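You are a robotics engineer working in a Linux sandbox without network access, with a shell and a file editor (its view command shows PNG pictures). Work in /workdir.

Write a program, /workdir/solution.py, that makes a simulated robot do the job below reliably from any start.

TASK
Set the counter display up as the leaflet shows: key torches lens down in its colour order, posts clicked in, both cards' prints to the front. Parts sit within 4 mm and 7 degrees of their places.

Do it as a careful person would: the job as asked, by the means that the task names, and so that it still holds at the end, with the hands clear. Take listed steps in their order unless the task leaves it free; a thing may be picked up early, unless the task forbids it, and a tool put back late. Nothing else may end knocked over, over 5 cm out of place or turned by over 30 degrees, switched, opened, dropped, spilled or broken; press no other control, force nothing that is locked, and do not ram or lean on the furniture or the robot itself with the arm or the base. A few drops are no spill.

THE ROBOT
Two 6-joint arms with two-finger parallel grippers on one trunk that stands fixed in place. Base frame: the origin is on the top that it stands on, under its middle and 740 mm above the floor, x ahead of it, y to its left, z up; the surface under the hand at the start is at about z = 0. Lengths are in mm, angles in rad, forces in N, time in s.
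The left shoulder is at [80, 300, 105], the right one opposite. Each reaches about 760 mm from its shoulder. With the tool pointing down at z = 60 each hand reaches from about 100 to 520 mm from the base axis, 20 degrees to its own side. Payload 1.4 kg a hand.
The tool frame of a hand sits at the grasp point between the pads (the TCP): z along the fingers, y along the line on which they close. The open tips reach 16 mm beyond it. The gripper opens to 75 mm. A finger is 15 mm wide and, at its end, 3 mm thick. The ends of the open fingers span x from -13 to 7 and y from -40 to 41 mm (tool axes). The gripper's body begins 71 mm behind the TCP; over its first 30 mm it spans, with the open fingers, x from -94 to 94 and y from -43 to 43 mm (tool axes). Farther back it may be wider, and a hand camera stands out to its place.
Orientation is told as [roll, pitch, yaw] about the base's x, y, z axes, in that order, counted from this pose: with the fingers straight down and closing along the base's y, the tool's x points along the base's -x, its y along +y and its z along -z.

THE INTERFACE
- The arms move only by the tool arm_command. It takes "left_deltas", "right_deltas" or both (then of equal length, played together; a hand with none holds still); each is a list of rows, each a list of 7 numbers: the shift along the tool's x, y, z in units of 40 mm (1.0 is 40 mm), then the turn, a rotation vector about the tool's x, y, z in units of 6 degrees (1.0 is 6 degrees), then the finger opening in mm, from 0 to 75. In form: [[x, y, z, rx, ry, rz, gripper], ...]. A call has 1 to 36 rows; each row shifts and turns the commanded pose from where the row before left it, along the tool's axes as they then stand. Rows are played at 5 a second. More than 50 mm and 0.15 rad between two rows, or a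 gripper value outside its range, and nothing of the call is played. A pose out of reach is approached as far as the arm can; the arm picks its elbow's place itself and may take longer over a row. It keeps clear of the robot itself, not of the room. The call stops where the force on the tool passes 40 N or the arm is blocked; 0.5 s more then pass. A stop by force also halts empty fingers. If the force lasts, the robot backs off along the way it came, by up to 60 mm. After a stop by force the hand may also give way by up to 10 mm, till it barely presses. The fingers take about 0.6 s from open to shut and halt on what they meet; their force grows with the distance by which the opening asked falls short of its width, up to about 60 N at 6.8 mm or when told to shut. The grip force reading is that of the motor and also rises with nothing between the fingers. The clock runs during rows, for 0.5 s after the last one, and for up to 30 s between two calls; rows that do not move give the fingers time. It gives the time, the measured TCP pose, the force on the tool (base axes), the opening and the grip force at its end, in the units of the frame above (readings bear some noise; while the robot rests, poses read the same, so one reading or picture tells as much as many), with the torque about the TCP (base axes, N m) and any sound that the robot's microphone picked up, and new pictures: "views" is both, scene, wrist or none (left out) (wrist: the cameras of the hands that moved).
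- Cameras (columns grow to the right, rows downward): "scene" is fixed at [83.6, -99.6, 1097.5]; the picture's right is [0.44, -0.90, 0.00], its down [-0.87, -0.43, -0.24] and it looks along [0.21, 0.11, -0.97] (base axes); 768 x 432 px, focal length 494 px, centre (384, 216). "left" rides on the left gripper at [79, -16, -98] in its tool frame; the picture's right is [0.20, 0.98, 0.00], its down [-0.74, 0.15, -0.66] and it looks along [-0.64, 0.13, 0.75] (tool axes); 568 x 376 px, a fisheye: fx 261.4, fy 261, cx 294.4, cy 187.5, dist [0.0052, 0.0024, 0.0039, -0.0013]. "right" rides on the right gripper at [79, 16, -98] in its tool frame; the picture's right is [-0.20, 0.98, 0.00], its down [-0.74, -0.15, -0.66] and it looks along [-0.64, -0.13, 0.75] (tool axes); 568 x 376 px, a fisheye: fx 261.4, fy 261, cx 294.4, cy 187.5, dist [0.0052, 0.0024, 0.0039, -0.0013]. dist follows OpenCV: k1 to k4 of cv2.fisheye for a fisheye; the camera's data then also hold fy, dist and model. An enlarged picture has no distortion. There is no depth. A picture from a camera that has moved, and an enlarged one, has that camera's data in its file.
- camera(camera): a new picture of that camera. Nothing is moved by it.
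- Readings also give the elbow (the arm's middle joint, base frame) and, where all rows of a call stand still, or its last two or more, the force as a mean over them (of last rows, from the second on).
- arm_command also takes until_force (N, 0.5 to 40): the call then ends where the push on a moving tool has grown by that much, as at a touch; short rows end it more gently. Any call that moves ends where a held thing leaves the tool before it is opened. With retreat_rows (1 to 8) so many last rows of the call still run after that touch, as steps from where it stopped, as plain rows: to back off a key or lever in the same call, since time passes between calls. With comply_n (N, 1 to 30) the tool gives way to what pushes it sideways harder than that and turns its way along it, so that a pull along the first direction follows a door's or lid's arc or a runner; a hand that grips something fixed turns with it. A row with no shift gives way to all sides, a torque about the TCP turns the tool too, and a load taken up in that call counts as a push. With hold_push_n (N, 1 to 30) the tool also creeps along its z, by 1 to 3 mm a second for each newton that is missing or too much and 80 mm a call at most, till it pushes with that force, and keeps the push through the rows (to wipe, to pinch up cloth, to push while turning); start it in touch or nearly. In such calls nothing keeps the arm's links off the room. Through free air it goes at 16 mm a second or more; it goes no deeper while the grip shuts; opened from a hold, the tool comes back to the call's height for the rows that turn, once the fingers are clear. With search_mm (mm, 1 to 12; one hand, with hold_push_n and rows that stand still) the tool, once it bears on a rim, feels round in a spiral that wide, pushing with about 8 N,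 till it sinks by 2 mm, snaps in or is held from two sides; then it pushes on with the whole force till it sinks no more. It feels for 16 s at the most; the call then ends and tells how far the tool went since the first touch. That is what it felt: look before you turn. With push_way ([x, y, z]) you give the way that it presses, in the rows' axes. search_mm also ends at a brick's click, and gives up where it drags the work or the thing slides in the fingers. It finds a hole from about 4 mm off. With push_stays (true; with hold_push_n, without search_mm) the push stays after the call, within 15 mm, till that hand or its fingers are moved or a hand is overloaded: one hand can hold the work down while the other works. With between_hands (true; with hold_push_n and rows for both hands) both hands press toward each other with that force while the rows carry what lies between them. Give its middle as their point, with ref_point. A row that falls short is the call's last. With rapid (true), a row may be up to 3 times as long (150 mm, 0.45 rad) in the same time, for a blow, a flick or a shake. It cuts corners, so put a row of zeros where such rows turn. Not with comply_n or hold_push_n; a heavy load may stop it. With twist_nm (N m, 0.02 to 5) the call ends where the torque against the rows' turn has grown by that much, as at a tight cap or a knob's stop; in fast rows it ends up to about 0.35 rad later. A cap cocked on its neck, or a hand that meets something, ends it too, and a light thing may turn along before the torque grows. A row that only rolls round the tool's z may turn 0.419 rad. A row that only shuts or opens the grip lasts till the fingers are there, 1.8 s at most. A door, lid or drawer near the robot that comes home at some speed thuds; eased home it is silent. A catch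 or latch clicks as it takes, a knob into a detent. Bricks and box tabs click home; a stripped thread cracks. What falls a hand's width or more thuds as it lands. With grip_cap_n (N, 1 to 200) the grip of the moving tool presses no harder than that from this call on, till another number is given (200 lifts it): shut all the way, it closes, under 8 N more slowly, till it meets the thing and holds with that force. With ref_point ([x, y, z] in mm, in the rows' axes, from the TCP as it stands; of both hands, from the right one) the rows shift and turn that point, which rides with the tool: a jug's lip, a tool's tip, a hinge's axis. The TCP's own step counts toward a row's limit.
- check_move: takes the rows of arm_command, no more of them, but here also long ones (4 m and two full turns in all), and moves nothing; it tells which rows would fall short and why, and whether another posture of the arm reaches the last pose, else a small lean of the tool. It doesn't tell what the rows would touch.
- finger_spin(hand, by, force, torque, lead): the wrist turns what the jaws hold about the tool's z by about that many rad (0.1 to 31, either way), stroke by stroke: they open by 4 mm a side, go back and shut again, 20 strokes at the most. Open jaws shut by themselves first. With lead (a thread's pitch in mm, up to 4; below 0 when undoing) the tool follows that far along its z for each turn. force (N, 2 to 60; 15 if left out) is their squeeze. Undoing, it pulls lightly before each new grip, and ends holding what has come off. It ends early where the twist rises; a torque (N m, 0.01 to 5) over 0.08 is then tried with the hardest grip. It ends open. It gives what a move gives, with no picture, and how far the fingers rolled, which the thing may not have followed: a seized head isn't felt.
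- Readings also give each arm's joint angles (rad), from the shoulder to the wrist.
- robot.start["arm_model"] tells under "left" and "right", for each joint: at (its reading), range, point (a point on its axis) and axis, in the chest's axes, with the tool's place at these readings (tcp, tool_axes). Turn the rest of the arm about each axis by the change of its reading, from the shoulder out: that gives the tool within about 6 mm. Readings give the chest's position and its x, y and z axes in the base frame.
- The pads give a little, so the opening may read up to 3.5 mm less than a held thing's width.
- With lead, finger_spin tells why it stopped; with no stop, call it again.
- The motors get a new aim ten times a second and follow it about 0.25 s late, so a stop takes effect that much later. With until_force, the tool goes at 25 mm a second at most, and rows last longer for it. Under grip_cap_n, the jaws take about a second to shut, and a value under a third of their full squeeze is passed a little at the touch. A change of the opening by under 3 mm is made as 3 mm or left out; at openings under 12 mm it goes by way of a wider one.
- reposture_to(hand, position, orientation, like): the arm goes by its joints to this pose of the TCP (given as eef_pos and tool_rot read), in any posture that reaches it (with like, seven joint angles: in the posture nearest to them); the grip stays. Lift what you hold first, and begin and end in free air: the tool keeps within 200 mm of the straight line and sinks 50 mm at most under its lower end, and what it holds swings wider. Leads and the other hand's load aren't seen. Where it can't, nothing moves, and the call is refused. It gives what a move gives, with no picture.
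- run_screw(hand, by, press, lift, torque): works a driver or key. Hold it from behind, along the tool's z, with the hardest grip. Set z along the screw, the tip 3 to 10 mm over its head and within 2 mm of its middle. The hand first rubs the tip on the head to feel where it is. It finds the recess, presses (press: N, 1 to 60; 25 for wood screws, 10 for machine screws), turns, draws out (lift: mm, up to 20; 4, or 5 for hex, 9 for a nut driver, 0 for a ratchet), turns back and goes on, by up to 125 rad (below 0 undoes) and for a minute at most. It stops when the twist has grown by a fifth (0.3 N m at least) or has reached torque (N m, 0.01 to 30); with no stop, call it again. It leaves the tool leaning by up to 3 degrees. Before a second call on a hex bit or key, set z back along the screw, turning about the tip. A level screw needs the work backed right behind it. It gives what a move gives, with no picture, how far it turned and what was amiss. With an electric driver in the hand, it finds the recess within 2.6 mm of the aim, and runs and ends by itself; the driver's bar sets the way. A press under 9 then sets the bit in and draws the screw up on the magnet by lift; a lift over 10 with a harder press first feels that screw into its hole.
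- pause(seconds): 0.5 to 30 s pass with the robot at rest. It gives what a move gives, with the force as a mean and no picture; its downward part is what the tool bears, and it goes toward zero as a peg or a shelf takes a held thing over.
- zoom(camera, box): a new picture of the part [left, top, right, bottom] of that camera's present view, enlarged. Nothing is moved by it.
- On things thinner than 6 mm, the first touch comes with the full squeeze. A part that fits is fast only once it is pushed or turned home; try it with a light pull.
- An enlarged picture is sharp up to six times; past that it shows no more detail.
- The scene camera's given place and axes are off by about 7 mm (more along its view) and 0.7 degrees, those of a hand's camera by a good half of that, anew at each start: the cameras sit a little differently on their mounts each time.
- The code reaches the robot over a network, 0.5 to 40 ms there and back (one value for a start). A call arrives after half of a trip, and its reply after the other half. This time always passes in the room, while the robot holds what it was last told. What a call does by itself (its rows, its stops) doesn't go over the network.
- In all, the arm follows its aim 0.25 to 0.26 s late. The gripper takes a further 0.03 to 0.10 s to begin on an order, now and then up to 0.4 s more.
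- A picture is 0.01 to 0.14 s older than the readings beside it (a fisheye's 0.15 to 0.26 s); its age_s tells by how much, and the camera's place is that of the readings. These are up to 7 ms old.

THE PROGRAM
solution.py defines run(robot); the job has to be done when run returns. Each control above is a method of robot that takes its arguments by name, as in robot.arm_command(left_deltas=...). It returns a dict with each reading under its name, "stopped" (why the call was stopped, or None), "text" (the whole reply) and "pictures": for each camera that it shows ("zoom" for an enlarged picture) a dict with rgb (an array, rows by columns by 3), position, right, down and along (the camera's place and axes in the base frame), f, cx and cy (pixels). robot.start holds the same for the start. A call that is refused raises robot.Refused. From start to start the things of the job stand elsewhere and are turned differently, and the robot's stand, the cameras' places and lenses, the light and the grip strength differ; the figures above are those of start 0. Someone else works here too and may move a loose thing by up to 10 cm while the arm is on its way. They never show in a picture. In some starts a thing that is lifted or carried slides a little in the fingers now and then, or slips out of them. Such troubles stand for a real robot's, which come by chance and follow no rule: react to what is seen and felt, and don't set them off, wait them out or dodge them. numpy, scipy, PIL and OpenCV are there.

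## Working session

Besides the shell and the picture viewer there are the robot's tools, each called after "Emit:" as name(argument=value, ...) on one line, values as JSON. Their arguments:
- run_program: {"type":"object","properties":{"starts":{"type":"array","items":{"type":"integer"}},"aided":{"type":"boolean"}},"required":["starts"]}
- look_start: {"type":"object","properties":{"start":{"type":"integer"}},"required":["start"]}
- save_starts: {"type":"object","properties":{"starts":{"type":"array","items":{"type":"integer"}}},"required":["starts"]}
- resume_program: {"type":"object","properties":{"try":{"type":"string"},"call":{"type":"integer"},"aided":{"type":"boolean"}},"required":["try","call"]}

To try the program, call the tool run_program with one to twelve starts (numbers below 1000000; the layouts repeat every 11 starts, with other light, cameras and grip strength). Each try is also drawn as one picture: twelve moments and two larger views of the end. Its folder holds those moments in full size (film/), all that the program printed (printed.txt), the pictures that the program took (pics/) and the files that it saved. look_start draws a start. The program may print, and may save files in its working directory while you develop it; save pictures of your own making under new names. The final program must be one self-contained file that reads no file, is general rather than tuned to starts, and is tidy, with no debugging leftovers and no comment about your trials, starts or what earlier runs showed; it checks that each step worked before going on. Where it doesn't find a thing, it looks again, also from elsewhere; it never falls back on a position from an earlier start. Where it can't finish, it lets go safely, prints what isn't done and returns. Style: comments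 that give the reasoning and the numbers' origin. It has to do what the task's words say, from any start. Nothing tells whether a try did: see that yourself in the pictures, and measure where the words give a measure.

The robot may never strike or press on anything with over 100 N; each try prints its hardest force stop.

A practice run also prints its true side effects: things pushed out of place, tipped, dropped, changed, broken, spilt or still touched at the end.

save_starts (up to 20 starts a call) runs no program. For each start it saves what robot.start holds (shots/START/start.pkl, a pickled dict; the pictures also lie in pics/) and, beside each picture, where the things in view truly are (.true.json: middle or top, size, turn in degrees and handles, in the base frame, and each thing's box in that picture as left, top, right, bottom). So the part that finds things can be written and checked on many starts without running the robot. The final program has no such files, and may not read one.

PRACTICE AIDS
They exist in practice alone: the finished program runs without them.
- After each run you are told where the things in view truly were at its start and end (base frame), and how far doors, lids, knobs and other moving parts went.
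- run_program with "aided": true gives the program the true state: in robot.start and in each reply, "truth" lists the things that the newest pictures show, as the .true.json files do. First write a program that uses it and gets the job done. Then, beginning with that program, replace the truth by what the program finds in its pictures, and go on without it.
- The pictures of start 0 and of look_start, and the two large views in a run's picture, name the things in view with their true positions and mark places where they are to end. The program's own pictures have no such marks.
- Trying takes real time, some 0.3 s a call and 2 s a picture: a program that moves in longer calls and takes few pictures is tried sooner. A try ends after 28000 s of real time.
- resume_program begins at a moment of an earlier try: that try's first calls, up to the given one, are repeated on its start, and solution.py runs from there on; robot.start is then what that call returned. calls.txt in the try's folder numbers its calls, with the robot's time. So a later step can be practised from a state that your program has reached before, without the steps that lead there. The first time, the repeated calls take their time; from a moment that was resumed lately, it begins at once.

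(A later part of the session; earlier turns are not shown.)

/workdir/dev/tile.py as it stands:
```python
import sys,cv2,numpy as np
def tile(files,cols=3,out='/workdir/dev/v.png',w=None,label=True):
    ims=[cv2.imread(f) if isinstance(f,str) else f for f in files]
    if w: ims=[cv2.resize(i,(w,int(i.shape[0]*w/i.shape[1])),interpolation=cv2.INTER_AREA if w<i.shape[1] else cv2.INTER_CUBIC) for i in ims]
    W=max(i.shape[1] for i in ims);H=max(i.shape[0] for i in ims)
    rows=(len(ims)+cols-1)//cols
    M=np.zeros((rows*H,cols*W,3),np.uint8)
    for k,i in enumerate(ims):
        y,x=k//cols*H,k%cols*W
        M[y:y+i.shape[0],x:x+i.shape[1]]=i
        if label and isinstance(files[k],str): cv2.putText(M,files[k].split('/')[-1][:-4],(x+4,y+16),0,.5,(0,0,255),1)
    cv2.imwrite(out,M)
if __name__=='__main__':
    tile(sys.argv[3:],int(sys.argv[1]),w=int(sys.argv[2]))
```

View /workdir/runs/051_start194/film.png

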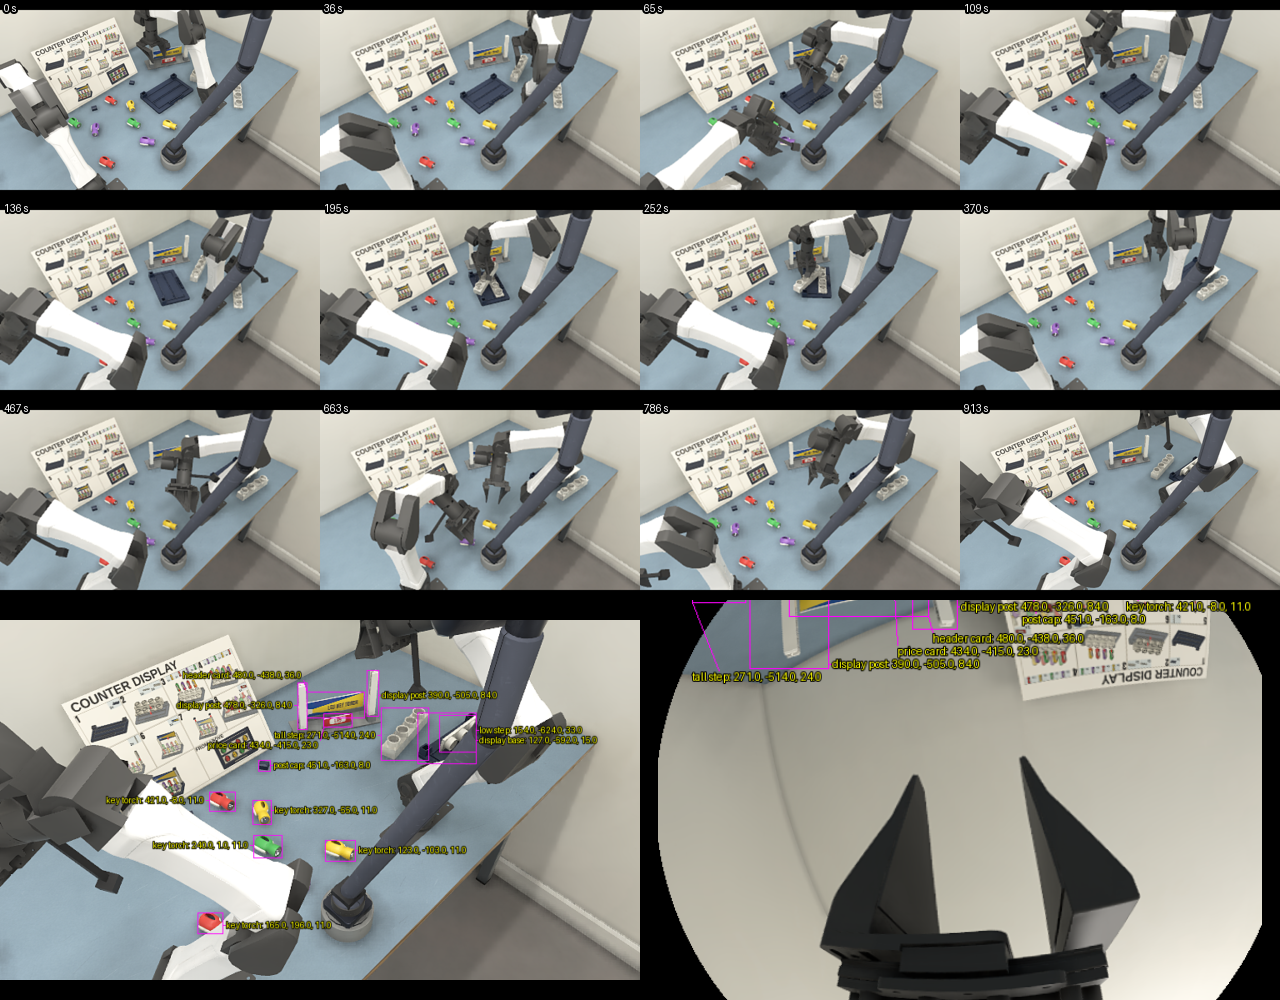

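```bash
cd /workdir && sed -n 140,150p runs/051_start194/calls.txt | cut -c1-250; ls runs/051_start194/pics | grep -v json | sed -n 95,125p | tr '\n' ' '; ls runs/051_start194/film; grep -n "c14[5-8] " runs/051_start194/log.txt | cut -c1-400; cat tmp/sv.py
```

```text
140 177.3 s arm_command
141 178.6 s arm_command
142 179.9 s arm_command
143 180.3 s zoom
144 185.3 s arm_command
145 189.0 s arm_command
146 190.2 s arm_command
147 190.7 s zoom
148 192.1 s zoom
149 195.1 s arm_command
150 195.8 s arm_command
223_zoom.png 226_zoom.png 227_zoom.png 228_zoom.png 229_zoom.png 231_zoom.png 233_zoom.png 236_zoom.png 246_zoom.png 249_zoom.png 250_zoom.png 251_zoom.png 252_zoom.png 255_zoom.png 256_zoom.png 257_zoom.png 258_zoom.png 262_zoom.png 263_zoom.png 264_zoom.png 265_zoom.png 267_zoom.png 268_zoom.png 269_zoom.png 270_zoom.png 272_zoom.png 273_zoom.png 274_zoom.png 277_zoom.png 278_zoom.png 279_zoom.png 00_0s.png
01_36s.png
02_65s.png
03_109s.png
04_136s.png
05_195s.png
06_252s.png
07_370s.png
08_467s.png
09_663s.png
10_786s.png
11_913s.png
164:[77 c145 326s]   >> arm_command stopped in row 14 (right hand): the held thing left the tool; the commanded pose is now the measured one ['stopped in row 14 (right hand): the held thing left the tool; the commanded pose is now the measured one']
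165:[77 c145 326s] < set_in TROUBLE the right arm stopped short: stopped in row 14 (right hand): the held thing left the tool; the commanded pose is now the measured one
166:[77 c145 326s] SAY the right arm stopped short: stopped in row 14 (right hand): the held thing left the tool; the commanded pose is now the measured one; trying again
167:[77 c145 327s] PLAN tall step right set in cost 0.4 at (321 -289 60 | -2 -0 145) 
168:[77 c145 327s] > set_in right
169:[78 c147 330s]   fit right base+ match 0.81 surprise 2 n 414 moved 1.5/0.2
170:[78 c147 331s]   fit right base+ match 0.79 surprise 0 n 415 moved 1.4/0.2
171:[78 c147 332s]   fit right base+ match 0.78 surprise 1 n 391 moved 1.4/0.3
172:[79 c148 334s]   fit right tall step match 0.40 surprise 0 n 287 moved 0.5/0.0
173:[79 c148 336s]   fit right tall step match 0.47 surprise 7 n 264 moved 5.3/13.1
174:[79 c148 338s]   fit right tall step match 0.40 surprise 0 n 283 moved 1.1/1.8
175:[79 c148 339s]   UNSEEN tall step
import sys,pickle,cv2,numpy as np
sys.path.insert(0,'/workdir/dev')
from tile import tile
run=sys.argv[1];ims=[]
for k in sys.argv[2:]:
    d=pickle.load(open('/workdir/runs/%s/snap/%03d.pkl'%(run,int(k)),'rb'))
    im=cv2.imdecode(d['png'],1)[:,:,::-1].copy();cv2.putText(im,k+d['cam'],(5,40),0,1.2,(0,0,255),2);ims.append(im)
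tile(ims,3,w=520)
```

```bash
cd /workdir && grep -l "left the tool" runs/0[3-5]*/log.txt | wc -l; for f in $(grep -l "left the tool" runs/0[3-5]*/log.txt); do echo "== $f"; grep -B6 -A2 ">> .*left the tool" $f | grep "glide\|PLAN\|SAY" | cut -c1-150 | tail -8; done 2>/dev/null | head -120
```

```text
29
== runs/030_start43/log.txt
[103 c183 402s]     glide left (247 -25 45 | -180 9 174) miss [ 0.7  1.1 -0.3] 0.1 F [1.6, -0.6, 1.3] open 41.0
[104 c185 404s]     glide left (243 -24 21 | -180 9 174) miss [-0.7 -1.1  3.2] 0.4 F [2.1, -2.3, 1.5] open 41.0
[104 c186 405s]     glide left (243 -24 21 | -180 9 174) miss [ 0.2  0.4 -0.5] 0.2 F [-0.1, 0.8, 0.8] open 41.0
[104 c188 407s] SAY the green torch has left the left hand; trying again
[140 c284 556s]     glide left (362 -16 21 | -180 9 -180) miss [ 0.3 -0.1 -1.5] 0.2 F [2.1, -1.9, 0.0] open 41.3
[140 c286 559s]     glide left (362 -16 48 | 180 9 -180) miss [-0.3  1.2 -0.3] 0.3 F [-2.0, 1.9, -0.8] open 25.3
[141 c287 561s] PLAN red torch left hand over cost 5.5 at (356 -15 43 | 103 -75 77) 
[141 c288 563s] SAY the red torch has left the left hand; trying again
== runs/030_start50/log.txt
[255 c675 1303s]     glide right (478 -539 86 | 180 40 -135) miss [ 0.  -0.9 -1.4] 0.3 F [0.7, -1.2, -0.8] open 16.9
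[256 c677 1311s]     glide right (490 -528 67 | -180 40 -135) miss [ 1.3 -0.4  0.6] 0.3 F [3.3, -4.2, 0.9] open 16.9
[256 c678 1311s]     glide right (490 -528 67 | -180 40 -135) miss [-0.4  0.  -0.6] 0.2 F [4.4, -4.1, 1.1] open 16.9
[256 c680 1313s] SAY the header card has left the right hand; trying again
== runs/030_start51/log.txt
[129 c309 570s] PLAN yellow torch left hand over cost 4.9 at (296 -47 42 | 102 -75 54) 
[129 c310 571s] SAY the yellow torch has left the left hand; trying again
== runs/031_start59/log.txt
[92 c200 603s] SAY the post has left the left hand; trying again
== runs/031_start63/log.txt
[84 c152 407s] PLAN post right set in cost 1.3 at (328 -475 17 | 5 1 -117) 
[84 c153 409s] SAY the post has left the right hand; trying again
== runs/032_start66/log.txt
[142 c254 805s]     glide right (465 -194 56 | 180 11 133) miss [ 0.  -0.8 -1.6] 0.2 F [-4.9, -0.8, -2.4] open 59.2
[143 c255 806s] PLAN header card right set in cost 2.7 at (445 -216 40 | -90 5 -47) 
[143 c257 814s] SAY the header card has left the right hand; trying again
== runs/032_start67/log.txt
[66 c100 306s]     glide right (535 -165 149 | -180 36 178) miss [-0.7 -0.2 -0.5] 0.1 F [-4.2, -0.9, -1.7] open 34.2
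[66 c102 309s]     glide right (535 -165 182 | -180 36 178) miss [-2.3 -0.  -2.9] 0.4 F [-6.9, -3.4, -4.5] open 17.3
[67 c103 310s] PLAN post right set in cost 2.7 at (540 -166 39 | 0 -0 -92) 
[67 c104 312s] SAY the post has left the right hand; trying again
== runs/036_start129/log.txt
[291 c635 1463s] PLAN purple torch right take cost 9.7 at (212 -226 13 | 101 -75 -168) (6 2 2 | 0 54 -165)
== runs/036_start130/log.txt
[87 c157 415s]     glide right (439 -290 58 | 180 12 174) miss [-2.5 -0.4 -6.3] 0.8 F [-0.1, -0.4, -2.2] open 39.6
[88 c158 419s] PLAN tall step right set in cost 0.0 at (440 -290 23 | 0 -1 174) 
[88 c159 422s] SAY the tall step has left the right hand; trying again
[96 c175 444s] PLAN tall step right set in cost 0.3 at (415 -250 24 | -0 1 0) 
[96 c176 446s] SAY the tall step has left the right hand; trying again
== runs/037_start134/log.txt
[188 c518 935s]     glide left (380 47 21 | -180 9 -177) miss [-0.2  0.8 -0.1] 0.1 F [0.2, 0.0, 0.3] open 41.1
[188 c520 938s]     glide left (379 47 50 | 180 9 -178) miss [2.1 1.9 2.2] 0.2 F [-1.7, 0.2, -1.0] open 25.2
[189 c521 940s] PLAN purple torch left hand over cost 4.9 at (375 49 45 | 103 -75 79) 
[189 c522 942s] SAY the purple torch has left the left hand; trying again
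== runs/037_start135/log.txt
[160 c392 766s]     glide left (265 -89 21 | 180 3 5) miss [ 0.1 -0.6  0.8] 0.3 F [-0.6, 0.0, 0.2] open 41.3
[160 c394 769s]     glide left (265 -90 51 | -180 3 5) miss [ 0.3  2.1 -6.2] 0.9 F [-0.8, 1.2, -1.0] open 25.2
[161 c395 772s] PLAN yellow torch left hand over cost 4.0 at (256 -89 37 | 102 -75 85) 
[161 c396 775s] SAY the yellow torch has left the left hand; trying again
== runs/037_start137/log.txt
[156 c377 713s] PLAN red torch left hand over cost 5.1 at (157 81 44 | 101 -75 62) 
[156 c378 714s] SAY the red torch has left the left hand; trying again
[182 c462 846s]     glide left (240 4 161 | 157 84 50) miss [-1.5  0.3 -0.2] 0.3 F [0.0, -2.2, -0.7] open 33.9
[183 c463 848s] PLAN yellow torch right set in cost 0.0 at (226 -42 134 | 5 -29 57) 
[183 c465 855s] SAY the yellow torch has left the right hand; trying again
[228 c604 1113s]     glide left (299 136 218 | 160 28 61) miss [ 1.2  0.  -0.7] 0.3 F [-0.2, -0.6, -2.0] open 34.3
[229 c605 1115s] PLAN purple torch right set in cost 0.0 at (313 125 162 | -12 -73 77) 
[229 c607 1122s] SAY the purple torch has left the right hand; trying again
== runs/037_start138/log.txt
[145 c370 649s]     glide left (299 70 21 | 180 9 175) miss [ 0.8 -0.   0.2] 0.2 F [2.2, -2.0, 0.0] open 41.2
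[145 c372 651s] SAY the red torch has left the left hand; trying again
[187 c489 835s]     glide left (375 142 45 | -180 9 -162) miss [-0.2 -0.1 -0.4] 0.2 F [-1.0, 1.6, -0.3] open 41.2
[188 c491 837s]     glide left (371 140 21 | -180 9 -162) miss [ 0.1 -1.1  2. ] 0.3 F [0.9, -0.4, 1.0] open 41.2
[188 c492 837s]     glide left (371 140 21 | -180 9 -162) miss [ 0.3  1.5 -0.1] 0.2 F [1.3, -1.5, -0.1] open 41.2
[188 c493 837s]     glide left (371 140 21 | -180 9 -162) miss [-0.9  0.1 -0.4] 0.4 F [-4.1, 3.9, -0.2] open 41.2
[188 c494 838s]     glide left (371 140 21 | -180 9 -162) miss [ 1.1 -0.1  0.1] 0.3 F [0.3, 0.0, 0.4] open 41.2
[188 c496 840s] SAY the green torch has left the left hand; trying again
== runs/037_start139/log.txt
[79 c140 311s]     glide right (271 -483 30 | 180 12 112) miss [ 0.7 -0.2 -0.2] 0.2 F [2.6, -1.1, 0.5] open 52.2
[79 c142 313s]     glide right (270 -483 59 | -180 12 112) miss [-2.8  3.7 -3.2] 0.8 F [0.3, -0.1, -1.2] open 39.6
[80 c143 314s] PLAN tall step right set in cost 0.0 at (269 -482 26 | 1 -1 112) 
[80 c144 316s] SAY the tall step has left the right hand; trying again
== runs/037_start141/log.txt
[75 c122 311s]     glide left (109 134 28 | -180 12 178) miss [-0.2 -0.1 -0.6] 0.3 F [0.6, -0.1, 1.1] open 43.2
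[75 c124 313s]     glide left (109 134 57 | 180 12 178) miss [-0.6  1.7 -2.2] 0.5 F [1.9, -1.3, -2.1] open 33.1
[76 c125 316s] PLAN low step left set in cost 0.0 at (133 147 28 | 0 -0 28) 
[76 c126 318s] SAY the low step has left the left hand; trying again
== runs/038_start143/log.txt
[118 c268 568s]     glide left (345 188 21 | 180 9 167) miss [ 0.3 -0.6  0. ] 0.2 F [1.7, -1.5, 1.4] open 41.3
[118 c270 571s]     glide left (344 188 49 | 180 9 167) miss [-2.7  1.3 -3.4] 0.5 F [-0.4, 0.1, -1.4] open 25.1
[119 c271 572s] PLAN red torch left hand over cost 5.3 at (337 190 39 | 104 -75 63) 
[119 c272 574s] SAY the red torch has left the left hand; trying again
== runs/038_start147/log.txt
[64 c118 342s]     glide left (327 637 57 | 180 24 -110) miss [-2.1 -3.  -6.6] 1.1 F [-2.3, -2.6, -2.8] open 33.1
[65 c119 345s] PLAN low step left set in cost 0.0 at (303 647 24 | 1 -0 160) 
[65 c121 356s] SAY the low step has left the left hand; trying again
== runs/038_start148/log.txt
[80 c157 425s]     glide right (346 -540 54 | -180 12 83) miss [ 0.1 -0.8 -0.2] 0.3 F [-1.5, 1.1, 0.0] open 52.0
[81 c159 427s]     glide right (347 -537 30 | -180 12 83) miss [ 0.2 -0.5 -0.3] 0.3 F [1.8, -2.4, 1.1] open 52.0
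[81 c161 430s] SAY the tall step has left the right hand; trying again
== runs/038_start150/log.txt
[146 c357 746s]     glide left (143 190 45 | 180 9 -163) miss [ 0.1 -0.3  1.3] 0.1 F [0.7, -0.2, 0.1] open 41.0
[147 c359 748s]     glide left (139 188 21 | 180 9 -163) miss [-1.  -0.3 -1.5] 0.5 F [0.4, -3.2, 2.0] open 41.0
[147 c360 749s]     glide left (139 188 21 | 180 9 -163) miss [-1.3  2.3 -1.8] 0.5 F [-1.8, 0.3, 0.8] open 41.0
[147 c361 749s]     glide left (139 188 21 | 180 9 -163) miss [ 0.2 -1.   0.4] 0.3 F [0.3, 0.8, -0.7] open 41.0
[147 c362 749s]     glide left (139 188 21 | 180 9 -163) miss [ 1.3 -0.6  1. ] 0.3 F [1.5, -2.4, 0.3] open 41.0
[147 c364 751s] SAY the red torch has left the left hand; trying again
== runs/038_start153/log.txt
[143 c274 668s]     glide left (261 37 21 | 180 9 178) miss [-0.3  0.7 -0.9] 0.1 F [-1.0, 0.1, -1.4] open 41.2
[143 c276 670s]     glide left (262 38 49 | 180 9 178) miss [-0.4  1.  -2.3] 0.4 F [1.0, -2.0, -0.2] open 25.2
[144 c277 672s] PLAN purple torch left hand over cost 5.4 at (256 39 40 | 103 -75 75) 
[144 c278 674s] SAY the purple torch has left the left hand; trying again
== runs/040_start13/log.txt
[78 c122 298s]     glide right (121 -506 28 | 180 12 44) miss [ 1.2 -0.4 -0.6] 0.2 F [-0.9, 1.0, 1.7] open 43.4
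[78 c123 299s]     glide right (121 -506 28 | 180 12 44) miss [-0.1 -0.6 -0.5] 0.2 F [-0.6, -2.2, 0.0] open 43.4
[78 c125 300s]     glide right (121 -507 57 | 180 12 44) miss [-0.7  1.4 -1.2] 0.6 F [-0.6, 0.3, -2.0] open 33.0
[79 c127 307s] SAY the low step has left the right hand; trying again
== runs/047_start2003/log.txt
[76 c118 343s]     glide right (113 -129 58 | -180 12 -177) miss [-0.4 -3.  -3.1] 0.4 F [-0.5, -3.9, -6.0] open 33.2
[77 c119 345s] PLAN low step right set in cost 0.0 at (115 -108 27 | -1 0 94) 
[77 c120 348s] SAY the low step has left the right hand; trying again
== runs/047_start2007/log.txt
[59 c95 258s]     glide right (351 -538 30 | -180 12 83) miss [-0.3 -0.5  0.2] 0.3 F [-0.1, -0.4, 1.5] open 51.7
[59 c97 260s]     glide right (350 -538 59 | -180 12 83) miss [-2.9  0.8 -4.5] 1.0 F [2.2, -1.1, -1.6] open 39.7
== runs/048_start185/log.txt
[128 c259 625s]     glide left (239 551 21 | 180 9 -179) miss [0.4 0.1 1.2] 0.3 F [0.1, -0.4, 0.6] open 41.0
[128 c261 627s]     glide left (239 550 50 | -180 9 -179) miss [-0.9 -1.3 -2.5] 0.4 F [1.3, 1.5, -0.5] open 25.1
[129 c262 629s] PLAN purple torch left hand over cost 5.7 at (234 549 39 | 101 -74 80) 
[129 c264 633s] SAY the purple torch has left the left hand; trying again
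== runs/048_start189/log.txt
```

```bash
cd /workdir && ls runs/051_start194/snap | sed -n 70,90p | tr '\n' ' '; python3 tmp/sv.py 051_start194 77 78 79 80 81 82; grep -n "left the tool" runs/036_start129/log.txt runs/047_start2007/log.txt | cut -c1-250;  grep -A12 ">> .*left the tool" runs/047_start2007/log.txt | cut -c1-200; grep -B3 -A12 ">> .*left the tool" runs/036_start129/log.txt | cut -c1-200
```

```text
072.pkl 073.pkl 074.pkl 075.pkl 076.pkl 077.pkl 078.pkl 079.pkl 080.pkl 081.pkl 082.pkl 083.pkl 084.pkl 085.pkl 086.pkl 087.pkl 088.pkl 089.pkl 090.pkl 091.pkl 092.pkl runs/036_start129/log.txt:724:[291 c636 1464s]   >> arm_command stopped in row 1 (left hand): the held thing left the tool; the commanded pose is now the measured one ['stopped in row 1 (left hand): the held thing left the tool; the commanded pose is
runs/036_start129/log.txt:725:[291 c636 1464s] < park TROUBLE the left arm stopped short: stopped in row 1 (left hand): the held thing left the tool; the commanded pose is now the measured one
runs/036_start129/log.txt:726:[291 c636 1464s] < grip TROUBLE the left arm stopped short: stopped in row 1 (left hand): the held thing left the tool; the commanded pose is now the measured one
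runs/036_start129/log.txt:727:[291 c636 1464s] < take TROUBLE the left arm stopped short: stopped in row 1 (left hand): the held thing left the tool; the commanded pose is now the measured one
runs/036_start129/log.txt:728:[291 c636 1464s] SAY the left arm stopped short: stopped in row 1 (left hand): the held thing left the tool; the commanded pose is now the measured one; trying again
runs/047_start2007/log.txt:116:[60 c99 264s]   >> arm_command stopped in row 6 (right hand): the held thing left the tool; the commanded pose is now the measured one ['stopped in row 6 (right hand): the held thing left the tool; the commanded pose is
[60 c99 264s]   >> arm_command stopped in row 6 (right hand): the held thing left the tool; the commanded pose is now the measured one ['stopped in row 6 (right hand): the held thing left the tool; th
[60 c99 264s] < lay_down TROUBLE the tall step has left the right hand
[60 c99 264s] < move TROUBLE the tall step has left the right hand
[60 c99 264s] < clear_away TROUBLE the tall step has left the right hand
[60 c99 264s] SAY the tall step has left the right hand; trying again
[60 c100 264s] > lose tall step
[60 c100 264s] > put_all_down
[67 c110 282s]   fit right low step match 0.88 surprise 0 n 449 moved 1.2/0.2
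[68 c111 284s]   fit right rack++++ match 0.93 surprise 1 n 1516 moved 1.4/0.2
[70 c113 288s]   rec right tall step [ 374. -564.   24.] True match 0.92 colour 0.94 (370 -567 0 | 0 0 80)
[70 c113 289s] > move base right
[70 c113 289s] > park left
[70 c114 291s] > grip right base
[291 c635 1463s] > take right purple torch
[291 c635 1463s] > grip right purple torch
[291 c635 1463s] > park left
[291 c636 1464s]   >> arm_command stopped in row 1 (left hand): the held thing left the tool; the commanded pose is now the measured one ['stopped in row 1 (left hand): the held thing left the tool; t
[291 c636 1464s] < park TROUBLE the left arm stopped short: stopped in row 1 (left hand): the held thing left the tool; the commanded pose is now the measured one
[291 c636 1464s] < grip TROUBLE the left arm stopped short: stopped in row 1 (left hand): the held thing left the tool; the commanded pose is now the measured one
[291 c636 1464s] < take TROUBLE the left arm stopped short: stopped in row 1 (left hand): the held thing left the tool; the commanded pose is now the measured one
[291 c636 1464s] SAY the left arm stopped short: stopped in row 1 (left hand): the held thing left the tool; the commanded pose is now the measured one; trying again
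[291 c636 1468s] PLAN purple torch right take cost 10.4 at (212 -226 13 | 101 -75 -168) (7 2 3 | 0 66 -165)
[291 c636 1468s] > take right purple torch
[291 c636 1468s] > grip right purple torch
[291 c636 1468s] > park left
[292 c639 1476s]   fit right purple torch match 0.79 surprise 1 n 346 moved 1.9/0.4
[292 c640 1477s]     glide right (210 -223 45 | 180 21 -67) miss [ 0.2  0.9 -0. ] 0.2 F [0.1, 0.1, 2.1] open 34.4
[293 c641 1479s]   fit right purple torch match 0.76 surprise 1 n 265 moved 0.9/0.1
[293 c641 1480s]   fit right purple torch match 0.86 surprise 2 n 268 moved 2.2/2.5
```

View /workdir/dev/v.png

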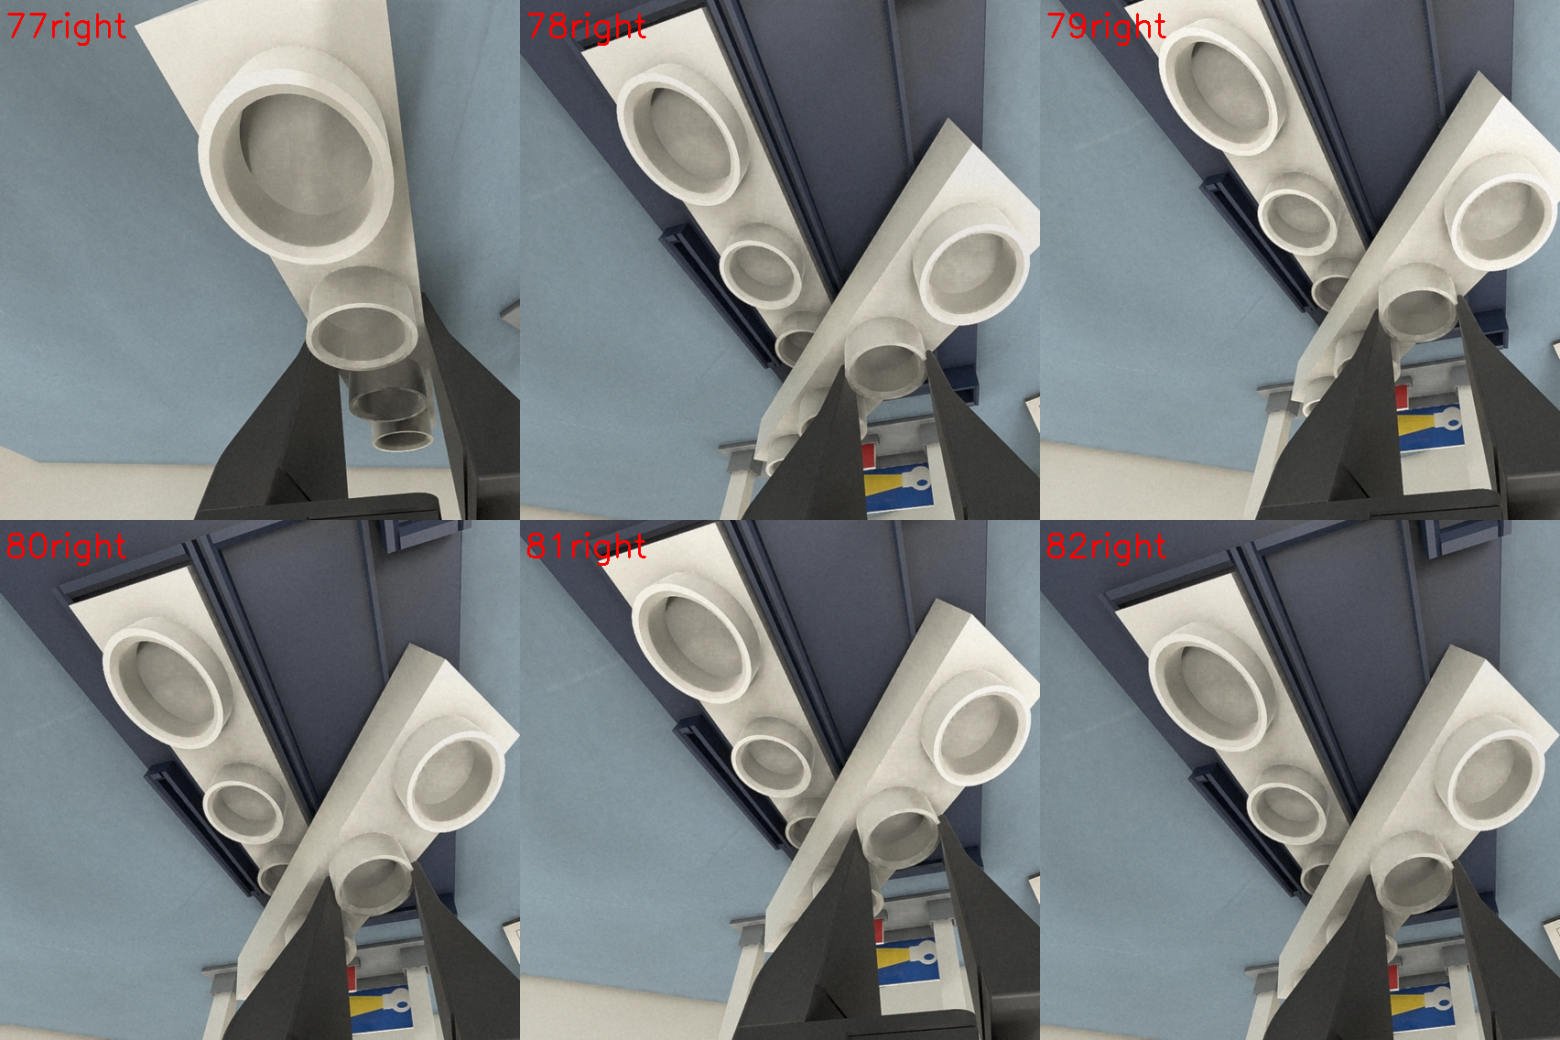

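```bash
cd /workdir && grep -v "fit \|zoom\|view " runs/051_start194/log.txt | cut -c1-170 | sed -n 150,290p
```

```text
[86 c181 445s]     glide right (286 -141 36 | 180 12 157) miss [ 6.7 -1.5 24.4] 2.3 F [-2.4, -3.5, 23.3] open 33.0
[86 c182 446s]     glide right (286 -141 36 | 180 12 157) miss [ 5.6 -2.5 19.6] 2.2 F [-0.9, -2.6, 30.3] open 33.3
[86 c183 447s]   >> arm_command stopped in row 1 (right hand): the force on the tool passed its limit at 40 N (the readings are from after the stop); the commanded pose i
[86 c183 447s] < lay_down TROUBLE the right arm stopped short: stopped in row 1 (right hand): the force on the tool passed its limit at 40 N (the readings are from after 
[86 c183 447s] < put_all_down TROUBLE the right arm stopped short: stopped in row 1 (right hand): the force on the tool passed its limit at 40 N (the readings are from af
[86 c183 447s] PLAN tall step right set in cost 9.1 at (296 -150 31 | 0 3 157) 
[86 c183 447s] > set_in right
[87 c185 454s] < set_in TROUBLE the base has moved
[87 c185 454s] SAY the base has moved; trying again
[87 c185 454s] PLAN tall step right set in cost 8.0 at (312 -236 44 | -3 -2 155) 
[87 c185 454s] > set_in right
[88 c187 463s] < set_in TROUBLE the base has moved
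[88 c187 463s] SAY the base has moved; trying again
[88 c187 463s] PLAN tall step right set in cost 6.0 at (317 -265 42 | -3 -2 146) 
[88 c187 463s] > set_in right
[89 c189 473s]   UNSEEN base
[89 c189 475s]   UNSEEN base
[89 c189 475s] > lose base
[89 c189 475s] < set_in TROUBLE the base is not where it was
[89 c189 475s] SAY the base is not where it was; trying again
[94 c196 498s]   rec scene base [ 297. -369.   15.] True match 0.63 colour 0.49 (288 -361 -0 | 0 0 -56)
[96 c198 501s] PLAN tall step right set in cost 10.1 at (317 -297 43 | -2 -2 135) 
[96 c198 501s] > set_in right
[97 c200 507s]   UNSEEN base
[97 c200 508s] < set_in TROUBLE the base has moved
[97 c200 508s] SAY the base has moved; trying again
[97 c200 508s] PLAN tall step right set in cost 6.9 at (316 -328 41 | -2 -3 125) 
[97 c200 508s] > set_in right
[98 c202 518s]   UNSEEN base
[98 c202 519s]   UNSEEN base
[98 c202 519s] > lose base
[98 c202 519s] < set_in TROUBLE the base is not where it was
[98 c202 519s] SAY the base is not where it was; trying again
[98 c202 519s] > put_all_down
[98 c202 526s] > lay_down right
[99 c204 540s]   UNSEEN tall step
[99 c205 541s]     glide right (3 -526 48 | 180 12 131) miss [-1.3 -1.6  3.9] 0.8 F [3.0, -1.1, 8.4] open 32.5
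[99 c206 542s]     glide right (3 -526 48 | 180 12 131) miss [-0.8 -1.9  3.5] 0.8 F [0.6, 0.3, 9.0] open 32.5
[99 c207 542s]     glide right (3 -526 48 | 180 12 131) miss [-0.8 -1.8  3.3] 0.6 F [1.4, 0.5, 11.1] open 32.5
[99 c208 543s]     glide right (3 -526 48 | 180 12 131) miss [-0.5 -1.8  3. ] 0.9 F [0.9, -1.9, 12.0] open 32.5
[99 c209 544s]     glide right (3 -526 48 | 180 12 131) miss [-0.6 -1.2  3.2] 0.8 F [2.6, 0.5, 11.1] open 32.5
[99 c210 544s]     glide right (3 -526 39 | 180 12 131) miss [-0.7 -1.3 11.2] 0.8 F [1.8, 0.2, 21.5] open 32.5
[99 c210 544s] > let_go right
[99 c211 545s]     glide right (3 -527 50 | -179 12 131) miss [ 0.1 -0.   0.6] 0.1 F [1.9, 0.6, 10.0] open 32.5
[99 c213 547s]     glide right (7 -532 99 | -179 12 131) miss [ -0.3   7.2 -13.8] 2.4 F [-0.2, -1.5, -0.1] open 48.5
[100 c214 550s]   UNSEEN tall step
[100 c214 550s] > lose tall step
[100 c214 550s] < lay_down TROUBLE the tall step is not where it was
[100 c214 550s] < put_all_down TROUBLE the tall step is not where it was
[103 c218 570s]   rec left tall step [  18. -740.   24.] False  
[104 c219 579s]   rec left base [  88. -560.   15.] False  
[106 c223 588s]   rec scene tall step [  -6. -560.   24.] True match 0.90 colour 0.96 (-6 -557 0 | -0 0 83)
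[110 c229 603s]   UNSEEN tall step
[112 c231 612s]   rec left base [  34. -571.   15.] False  
[116 c236 628s]   rec left base [  66. -561.   15.] False  doubt
[122 c244 645s]   rec right base [  31. -600.   15.] False  
[125 c248 656s]   rec left base [  90. -629.   15.] False  
[134 c262 683s]   rec right base [ 130. -588.   15.] False  
[139 c268 698s]   rec left base [  92. -601.   15.] False  
[149 c281 729s]   rec left base [  99. -593.   15.] False  
[152 c285 740s]   rec right base [ 104. -599.   15.] False  
[167 c306 784s]   rec left base [  96. -595.   15.] False  
[170 c310 797s]   rec left base [  30. -623.   15.] False  
[179 c323 830s]   rec right base [ 103. -643.   15.] False  
[179 c323 830s] SAY not found: base; trying again
[187 c334 854s]   UNSEEN tall step
[189 c336 893s]   rec left base [  65. -557.   15.] False  
[194 c342 911s]   UNSEEN tall step
[197 c346 928s]   UNSEEN tall step
[199 c348 963s]   rec left base [  54. -571.   15.] False  
[214 c368 1009s]   rec right base [  83. -592.   15.] False  
[227 c386 1067s]   rec left base [  74. -550.   15.] False  
[235 c398 1100s]   rec right base [ 100. -618.   15.] False  
[249 c421 1133s]   UNSEEN tall step
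[253 c426 1161s]   rec right base [  94. -706.   15.] False  
[262 c438 1181s] SAY not found: base; trying again
[266 c443 1221s]   rec left base [  88. -606.   15.] False  doubt
[282 c468 1292s]   UNSEEN tall step
[284 c470 1330s]   rec left base [  74. -570.   15.] False  
[288 c476 1344s]   UNSEEN tall step
[290 c478 1367s]   rec left base [  64. -568.   15.] False  
[302 c496 1417s]   rec right base [  84. -590.   15.] False  
[316 c515 1474s]   rec right base [ 131. -588.   15.] True match 0.71 colour 0.72 (127 -589 -0 | 0 -0 -92)
[316 c515 1474s] > look_over
[317 c517 1481s] PLAN tall step right take cost 5.1 at (-6 -557 0 | 0 0 83) (3 0 30 | 180 12 0)
[317 c517 1481s] > take right tall step
[317 c517 1481s] > grip right tall step
[318 c520 1484s]     glide right (-6 -557 54 | 180 12 83) miss [ 0.3  0.2 -4.2] 0.4 F [-0.2, -0.7, 1.2] open 51.5
[318 c521 1485s]     glide right (-6 -557 54 | 180 12 83) miss [ 1.3  1.7 -3.1] 0.5 F [0.5, -0.1, -1.8] open 51.5
[318 c522 1485s]     glide right (-6 -557 54 | 180 12 83) miss [-0.2 -1.1 -0. ] 0.3 F [0.9, -0.2, -1.1] open 51.5
[319 c524 1487s]     glide right (-5 -553 30 | 180 12 83) miss [-1.1 -1.7  0.1] 0.3 F [-0.2, 0.3, 0.7] open 51.5
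[319 c525 1487s]     glide right (-5 -553 30 | 180 12 83) miss [ 0.2 -0.3 -1. ] 0.3 F [0.2, -1.7, -1.0] open 51.5
[319 c527 1489s]     glide right (-5 -553 60 | 180 12 83) miss [ 1.2  4.6 -2.6] 0.6 F [0.7, -0.4, -2.9] open 39.7
[320 c528 1491s] STATE 528
[320 c528 1491s] PLAN tall step right set in cost 5.3 at (-3 -551 28 | -0 -0 83) 
[320 c528 1491s] > set_in right
[322 c532 1504s]     glide right (148 -586 54 | 180 12 88) miss [-7.1 -1.2 22.5] 2.1 F [-5.6, 1.4, 22.8] open 39.7
[322 c533 1505s]     glide right (148 -586 54 | 180 12 88) miss [-7.  -0.8 18.7] 1.7 F [-8.0, 5.2, 28.3] open 39.7
[322 c534 1506s]     glide right (148 -586 54 | 180 12 88) miss [-7.5  0.7 16.4] 1.6 F [-9.3, 4.6, 34.1] open 39.7
[322 c535 1507s]     glide right (148 -586 54 | 180 12 88) miss [-8.   0.7 15.8] 2.0 F [-8.9, 2.9, 36.8] open 39.8
[322 c536 1507s]     glide right (148 -586 54 | 180 12 88) miss [-7.6  0.6 15.4] 2.6 F [-8.9, 4.9, 37.7] open 39.8
[322 c536 1507s] > second_eye right
[322 c537 1514s] > lower right
[322 c538 1515s]   >> arm_command stopped in row 1 (right hand): the force on the tool passed its limit at 42 N (the readings are from after the stop); the commanded pose
[322 c538 1515s] < lower TROUBLE the right arm stopped short: stopped in row 1 (right hand): the force on the tool passed its limit at 42 N (the readings are from after t
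[322 c539 1517s]   >> arm_command stopped in row 11 (right hand): the force on the tool passed its limit at 41 N (the readings are from after the stop); the commanded pos
[322 c539 1517s] < set_in TROUBLE the right arm stopped short: stopped in row 11 (right hand): the force on the tool passed its limit at 41 N (the readings are from after
[322 c539 1517s] SAY the right arm stopped short: stopped in row 11 (right hand): the force on the tool passed its limit at 41 N (the readings are from after the stop); t
[322 c539 1518s] PLAN tall step right set in cost 14.2 at (133 -587 48 | 3 4 89) 
[322 c539 1518s] > set_in right
[324 c543 1531s]     glide right (148 -586 53 | -179 12 88) miss [-6.5 -1.8 22.5] 1.5 F [-4.7, 0.5, 20.3] open 39.7
[324 c544 1532s]     glide right (148 -586 53 | -179 12 88) miss [-6.6 -1.6 20.7] 1.5 F [-6.9, 3.6, 27.5] open 39.7
[324 c545 1532s]     glide right (148 -586 53 | -179 12 88) miss [-6.5  0.2 16.3] 1.9 F [-9.4, 4.2, 33.6] open 39.8
[324 c546 1533s]     glide right (148 -586 53 | -179 12 88) miss [-6.6  0.5 15.6] 2.3 F [-11.0, 8.2, 33.4] open 39.8
[324 c547 1534s]     glide right (148 -586 53 | -179 12 88) miss [-6.7  0.3 15.6] 2.3 F [-9.6, 5.3, 33.6] open 39.7
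[324 c547 1534s] > second_eye right
[324 c548 1537s] > lower right
[324 c549 1538s]     glide right (148 -586 49 | -179 12 88) miss [-6.7 -0.3 19. ] 2.3 F [-9.6, 4.9, 37.6] open 39.8
[324 c550 1539s]     glide right (148 -586 49 | -179 12 88) miss [-6.6 -0.4 18.8] 2.4 F [-10.5, 4.5, 37.0] open 39.8
[324 c551 1540s]     glide right (148 -586 49 | -179 12 88) miss [-6.9 -0.6 18.8] 2.3 F [-8.4, 7.7, 36.6] open 39.8
[324 c552 1540s]   >> arm_command stopped in row 1 (right hand): the force on the tool passed its limit at 40 N (the readings are from after the stop); the commanded pose
[324 c552 1540s] < lower TROUBLE the right arm stopped short: stopped in row 1 (right hand): the force on the tool passed its limit at 40 N (the readings are from after t
[324 c553 1543s]   >> arm_command stopped in row 11 (right hand): the force on the tool passed its limit at 42 N (the readings are from after the stop); the commanded pos
[324 c553 1543s] < set_in TROUBLE the right arm stopped short: stopped in row 11 (right hand): the force on the tool passed its limit at 42 N (the readings are from after
[324 c553 1543s] SAY the right arm stopped short: stopped in row 11 (right hand): the force on the tool passed its limit at 42 N (the readings are from after the stop); t
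[324 c553 1588s] PLAN tall step right set in cost 19.1 at (132 -588 48 | 3 3 89) 
[324 c553 1588s] > set_in right
[326 c557 1607s]     glide right (149 -586 52 | -179 12 88) miss [-6.7 -2.8 22.1] 1.9 F [-4.2, 1.3, 19.9] open 39.7
[326 c558 1607s]     glide right (149 -586 52 | -179 12 88) miss [-6.2 -2.6 20.8] 2.4 F [-8.4, 1.6, 26.2] open 39.8
[326 c559 1608s]     glide right (149 -586 52 | -179 12 88) miss [-6.9 -0.7 15.9] 1.8 F [-8.3, 3.8, 31.4] open 39.7
[326 c560 1609s]     glide right (149 -586 52 | -179 12 88) miss [-6.8 -0.7 15. ] 1.8 F [-9.2, 3.5, 34.6] open 39.7
[326 c561 1609s]     glide right (149 -586 52 | -179 12 88) miss [-6.5 -0.7 14.8] 2.1 F [-10.5, 4.5, 35.2] open 39.8
[326 c561 1609s] > second_eye right
[326 c562 1612s] > lower right
[326 c563 1613s]   >> arm_command stopped in row 1 (right hand): the force on the tool passed its limit at 40 N (the readings are from after the stop); the commanded pose
[326 c563 1613s] < lower TROUBLE the right arm stopped short: stopped in row 1 (right hand): the force on the tool passed its limit at 40 N (the readings are from after t
[326 c564 1616s]   >> arm_command stopped in row 11 (right hand): the force on the tool passed its limit at 41 N (the readings are from after the stop); the commanded pos
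[326 c564 1616s] < set_in TROUBLE the right arm stopped short: stopped in row 11 (right hand): the force on the tool passed its limit at 41 N (the readings are from after
[326 c564 1616s] SAY the right arm stopped short: stopped in row 11 (right hand): the force on the tool passed its limit at 41 N (the readings are from after the stop); t
[326 c564 1616s] < complete TROUBLE the tall step could not be brought to its place
[326 c564 1616s] > withdraw
```

```bash
cd /workdir && cat src/b_belief.py | sed -n 1,112p; sed -n 1,108p src/d_parts.py
```

```text
# ----------------------------------------------------------------------------
# What is believed: one Kalman filter over all poses and calibrations
# ----------------------------------------------------------------------------
class Belief:
    """The errors of all poses, with their joint covariance.

    The hands lie some degrees from where they are read, and the parts' lead-ins are under 2 mm wide. In one
    filter every look at a part also calibrates the arm that looks, and a held part and its seat that show in
    the same picture are known to each other much better than either is known in the room."""

    def __init__(self):
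        self.x, self.P = np.zeros(0), np.zeros((0, 0))

    def add(self, sigma):
        first = len(self.x)
        self.x = np.r_[self.x, np.zeros(len(sigma))]
        self.P = block_diag(self.P, np.diag(np.square(sigma)))
        return slice(first, len(self.x))

    def fade(self, part, keep, covariance):
        """Keeps a share of what is known of some errors; the rest is drawn anew with that covariance."""
        self.x[part] *= keep
        self.P[part] *= keep
        self.P[:, part] *= keep
        self.P[part, part] += (1 - keep ** 2) * covariance


def spread(xy, z, lean, yaw):
    """Standard deviations of a pose, from mm and degrees."""
    return np.array([xy, xy, z, lean * DEG, lean * DEG, yaw * DEG])


# How far a thing may have gone unseen: on the table, in a seat, and in the fingers (the tool's axes).
NUDGED = spread(4, 0.02, 0.02, 4)
ASKEW = spread(4, 3, 3, 4)  # fallen on something else
LIFTED = spread(0.7, 3, 1.5, 1)
SPUN = spread(0.7, 3, 1.5, 8)  # a round foot in a cup
CAUGHT = spread(0.2, 0.1, 0.4, 0.3)  # a post that has clicked in
SLID = np.array([3, 0.5, 3, 1.5 * DEG, 5 * DEG, 1.5 * DEG])


class Frame:
    """An uncertain pose that may ride on a parent's."""

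    def __init__(self, belief, home, sigma, parent=None):
        self.belief, self.home, self.parent = belief, home, parent
        self.part, self.found = belief.add(sigma), True

    @property
    def local(self):
        return self.home @ from_vector(self.belief.x[self.part])

    @property
    def pose(self):
        return self.local if self.parent is None else self.parent.pose @ self.local

    def twists(self):
        """How the pose moves with each of the belief's errors (6 x errors, in the room's axes)."""
        A = np.zeros((6, len(self.belief.x))) if self.parent is None else self.parent.twists()
        A[:, self.part] = twist_map(self.pose)
        return A

    def rides_on(self, other):
        return self is other or (self.parent is not None and self.parent.rides_on(other))

    @property
    def known(self):
        return self.found and (self.parent is None or self.parent.known)


class Thing(Frame):
    """A loose part of some kind. Its slack is how far it may have gone unseen from where it is believed."""

    def __init__(self, belief, kind):
        super().__init__(belief, np.eye(4), np.ones(6))
        self.kind, self.shape, self.name = kind, kind.shape, kind.name
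        self.found, self.slack, self.seat, self.fell = False, np.eye(6), None, False

    @property
    def centre(self):
        return apply(self.pose, self.shape.centre)

    def covariance(self, sigma, about=None):
        """Deviations along and about a frame (else the room's axes at the thing's middle), as a covariance."""
        B = twist_map(inv(self.pose) @ (shift(*self.centre) if about is None else about)) * sigma
        return B @ B.T

    def put(self, pose, sigma, slack, parent=None, about=None):
        """Forgets where the thing was; from now on it is at this pose, on the table or on a parent."""
        self.parent, self.home = parent, pose if parent is None else inv(parent.pose) @ pose
        self.found, self.seat = True, None
        self.belief.fade(self.part, 0.0, np.zeros((6, 6)))
        self.belief.P[self.part, self.part] = self.covariance(sigma, about)
        self.slack = self.covariance(slack, about)

    def turn_over(self, T):
        """Takes the thing to lie the other way round, by a turn that leaves its outline where it is."""
        belief, A = self.belief, twist_map(inv(T))
        self.home, belief.x[self.part] = self.local @ T, 0
        belief.P[self.part] = A @ belief.P[self.part]
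        belief.P[:, self.part] = belief.P[:, self.part] @ A.T

    def doubt(self, P, times):
        P[self.part, self.part] += times ** 2 * self.slack

    @property
    def stack(self):
        """The thing and all that it stands on, the lowest first."""
        return (self.parent.stack if isinstance(self.parent, Thing) else []) + [self]

    def blocks(self):
        return placed(self.pose, self.kind.blocks)
# ----------------------------------------------------------------------------
# The parts. All sizes were measured by fitting these shapes to close pictures. Each has its origin in the
# middle of its underside, x to the right and y to the back as it stands in the display.
# ----------------------------------------------------------------------------
COLOURS = {"table": (135, 155, 168), "navy": (70, 76, 100), "black": (62, 62, 60), "white": (215, 212, 200),
           "grey": (135, 135, 133), "red": (200, 55, 50), "yellow": (220, 178, 45), "green": (70, 170, 80),
           "purple": (150, 95, 190), "blue": (45, 75, 150), "print": (175, 172, 160)}
TORCH_COLOURS = ("red", "yellow", "green", "purple")
HALF_TURN = turn(z=np.pi)
BASE_TOP, RACK_TOP, POST_LENGTH, GROOVE_FOOT, CUP_DEPTH, CAP_DEPTH = 10.0, 6.0, 155.0, 85.0, 15.0, 8.0
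CUPS = (-72, -24, 24, 72)
LEAFLET_LEAN = turn(x=-31.2 * DEG)
LEAFLET_DISCS = apply(LEAFLET_LEAN, [(x, 0, z) for z in (55.1, 31.3) for x in (66, 89.2, 112.4, 135.2)])


def plate(hx, hy, radius, top, y=0.0):
    arc = radius * np.array([(np.cos(a) - 1, np.sin(a) - 1) for a in np.linspace(0, np.pi / 2, 5)]) + [hx, hy]
    return [(sx * u, y + sy * v, z) for u, v in arc for sx, sy, z in box((1, -1), (1, -1), (0, top))]


def wall(thickness, foot, top, lead):
    """The section of a wall round a seat, from the inside out, with its chamfered lead-in."""
    return [(0, foot), (thickness, foot), (thickness, top), (lead, top), (0, top - 1.15 * lead)]


def collar(x, y, hx, hy, section):
    """Four walls round a seat with the inner half sizes hx and hy."""
    outer = section[1][0]
    return ([[(x + e * (hx + outer), y + s * (hy + u), z) for u, z in section for e in (1, -1)] for s in (1, -1)]
            + [[(x + s * (hx + u), y + e * hy, z) for u, z in section for e in (1, -1)] for s in (1, -1)])


def cup(x, foot, sides=20):
    # The polygon is a little wider than the circle, so that it has the same mean radius.
    angles, wider = np.linspace(0, 2 * np.pi, sides + 1), 1 + (np.pi / sides) ** 2 / 3
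    return [[(x + wider * (13.63 + u) * np.cos(a), wider * (13.63 + u) * np.sin(a), z)
             for u, z in wall(3.37, foot, foot + CUP_DEPTH, 1.6) for a in pair] for pair in zip(angles, angles[1:])]


def oval(hx, front, back, z, power=2.0, sides=20):
    """A level section; a power over 2 makes it squarer than an ellipse."""
    angles = np.arange(sides) * 2 * np.pi / sides
    c, s = np.cos(angles), np.sin(angles)
    r = (np.abs(c) ** power + np.abs(s) ** power) ** (-1 / power)
    return np.c_[hx * r * c, (back + front) / 2 + (back - front) / 2 * r * s, np.full(sides, z)]


def painted(solids, colour):
    return [Piece(corners, colour) for corners in solids]


def outline_of(blocks, colour):
    """A rough shape from blocks."""
    return Shape([Piece(apply(T, np.array(plate(hx, hy, r, 2 * hz)) - [0, 0, hz]), colour) for T, (hx, hy, hz, r) in blocks])


def pinches(at, closing, approach, width, depth, leans, cost=0.0, room=8.0):
    """Grasps (tool pose, width, opening, cost) that take a spot depth mm behind the fingertips.

    A positive lean tilts the hand toward its camera. The finger is a wedge whose middle runs 20 degrees off
    the tool's z, so a lean near that centres it on the spot and gives the camera its best view."""
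    pad = shift(*(-FINGER_BACK * depth - (1, 0, TIP)))
    return [(from_axes(sign * np.array(closing), approach, np.array(at, float)) @ turn(y=-lean * DEG) @ pad,
             width, min(width + 2 * room, 75), cost + ((lean - 15) / (35 if lean > 15 else 25)) ** 2)
            for sign in (1, -1) for lean in leans]


def level(angle):
    return np.array([np.cos(angle * DEG), np.sin(angle * DEG), 0])


def lying(shape, *turns):
    """The poses in which a shape rests on the table after these turns."""
    return [moved(T, -Z * apply(T, shape.corners)[:, 2].min()) for T in turns]


class Kind:
    """One sort of part: how it looks, what room it takes, how it rests and how it may be taken."""

    def __init__(self, name, shape, blocks, rests=(np.eye(4),), grasps=(), squeeze=25, twins=(np.eye(4),), signs=None,
                 flats=None, makeshifts=(), slants=(), fronts=()):
        self.name, self.shape, self.blocks, self.rests = name, shape, blocks, list(rests)
        # If flats is given, it is steady enough to be set in only with the pads closing along that axis.
        self.grasps, self.squeeze, self.twins, self.flats = list(grasps), squeeze, twins, flats
        # Further grasps, which serve only to get it out of an awkward place.
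        self.makeshifts = list(makeshifts)
        # Further poses in which it may end after a fall, leaning on something or standing on an edge.
        self.slants = lying(shape, *slants)
        # If its outline is much the same upside down, the sides from which one can tell, the better the longer.
        self.fronts = fronts
        # It is sought by the colours in signs and by a rough shape. It most likely rests in the first way.
        self.oddness = [0.0] + [0.2 if T[2, 2] ** 2 > 0.9 else 0.1 for T in rests[1:]]
        self.yaws = (0, 360)
        colour = shape.pieces[0].colour
        self.signs = signs or (("white", "grey") if colour in ("white", "grey") else (colour,))
        self.sketch = shape if len(shape.pieces) < 12 else outline_of(blocks, colour)
        # Points along the blocks' edges, for the room that it needs while it is carried.
        points = []
        for T, size in blocks:
            for k in range(3):
                spans = [(-h, h) for h in size[:3]]
                spans[k] = np.linspace(-size[k], size[k], 2 + int(size[k] / 15))
                points.append(apply(T, box(*spans)))
        self.points = np.unique(np.vstack(points).round(3), axis=0)


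LEANS = (-45, -30, -15, 0, 12, 24, 36, 48, 60)
ON_SIDES = (turn(x=np.pi / 2), turn(x=-np.pi / 2))
```

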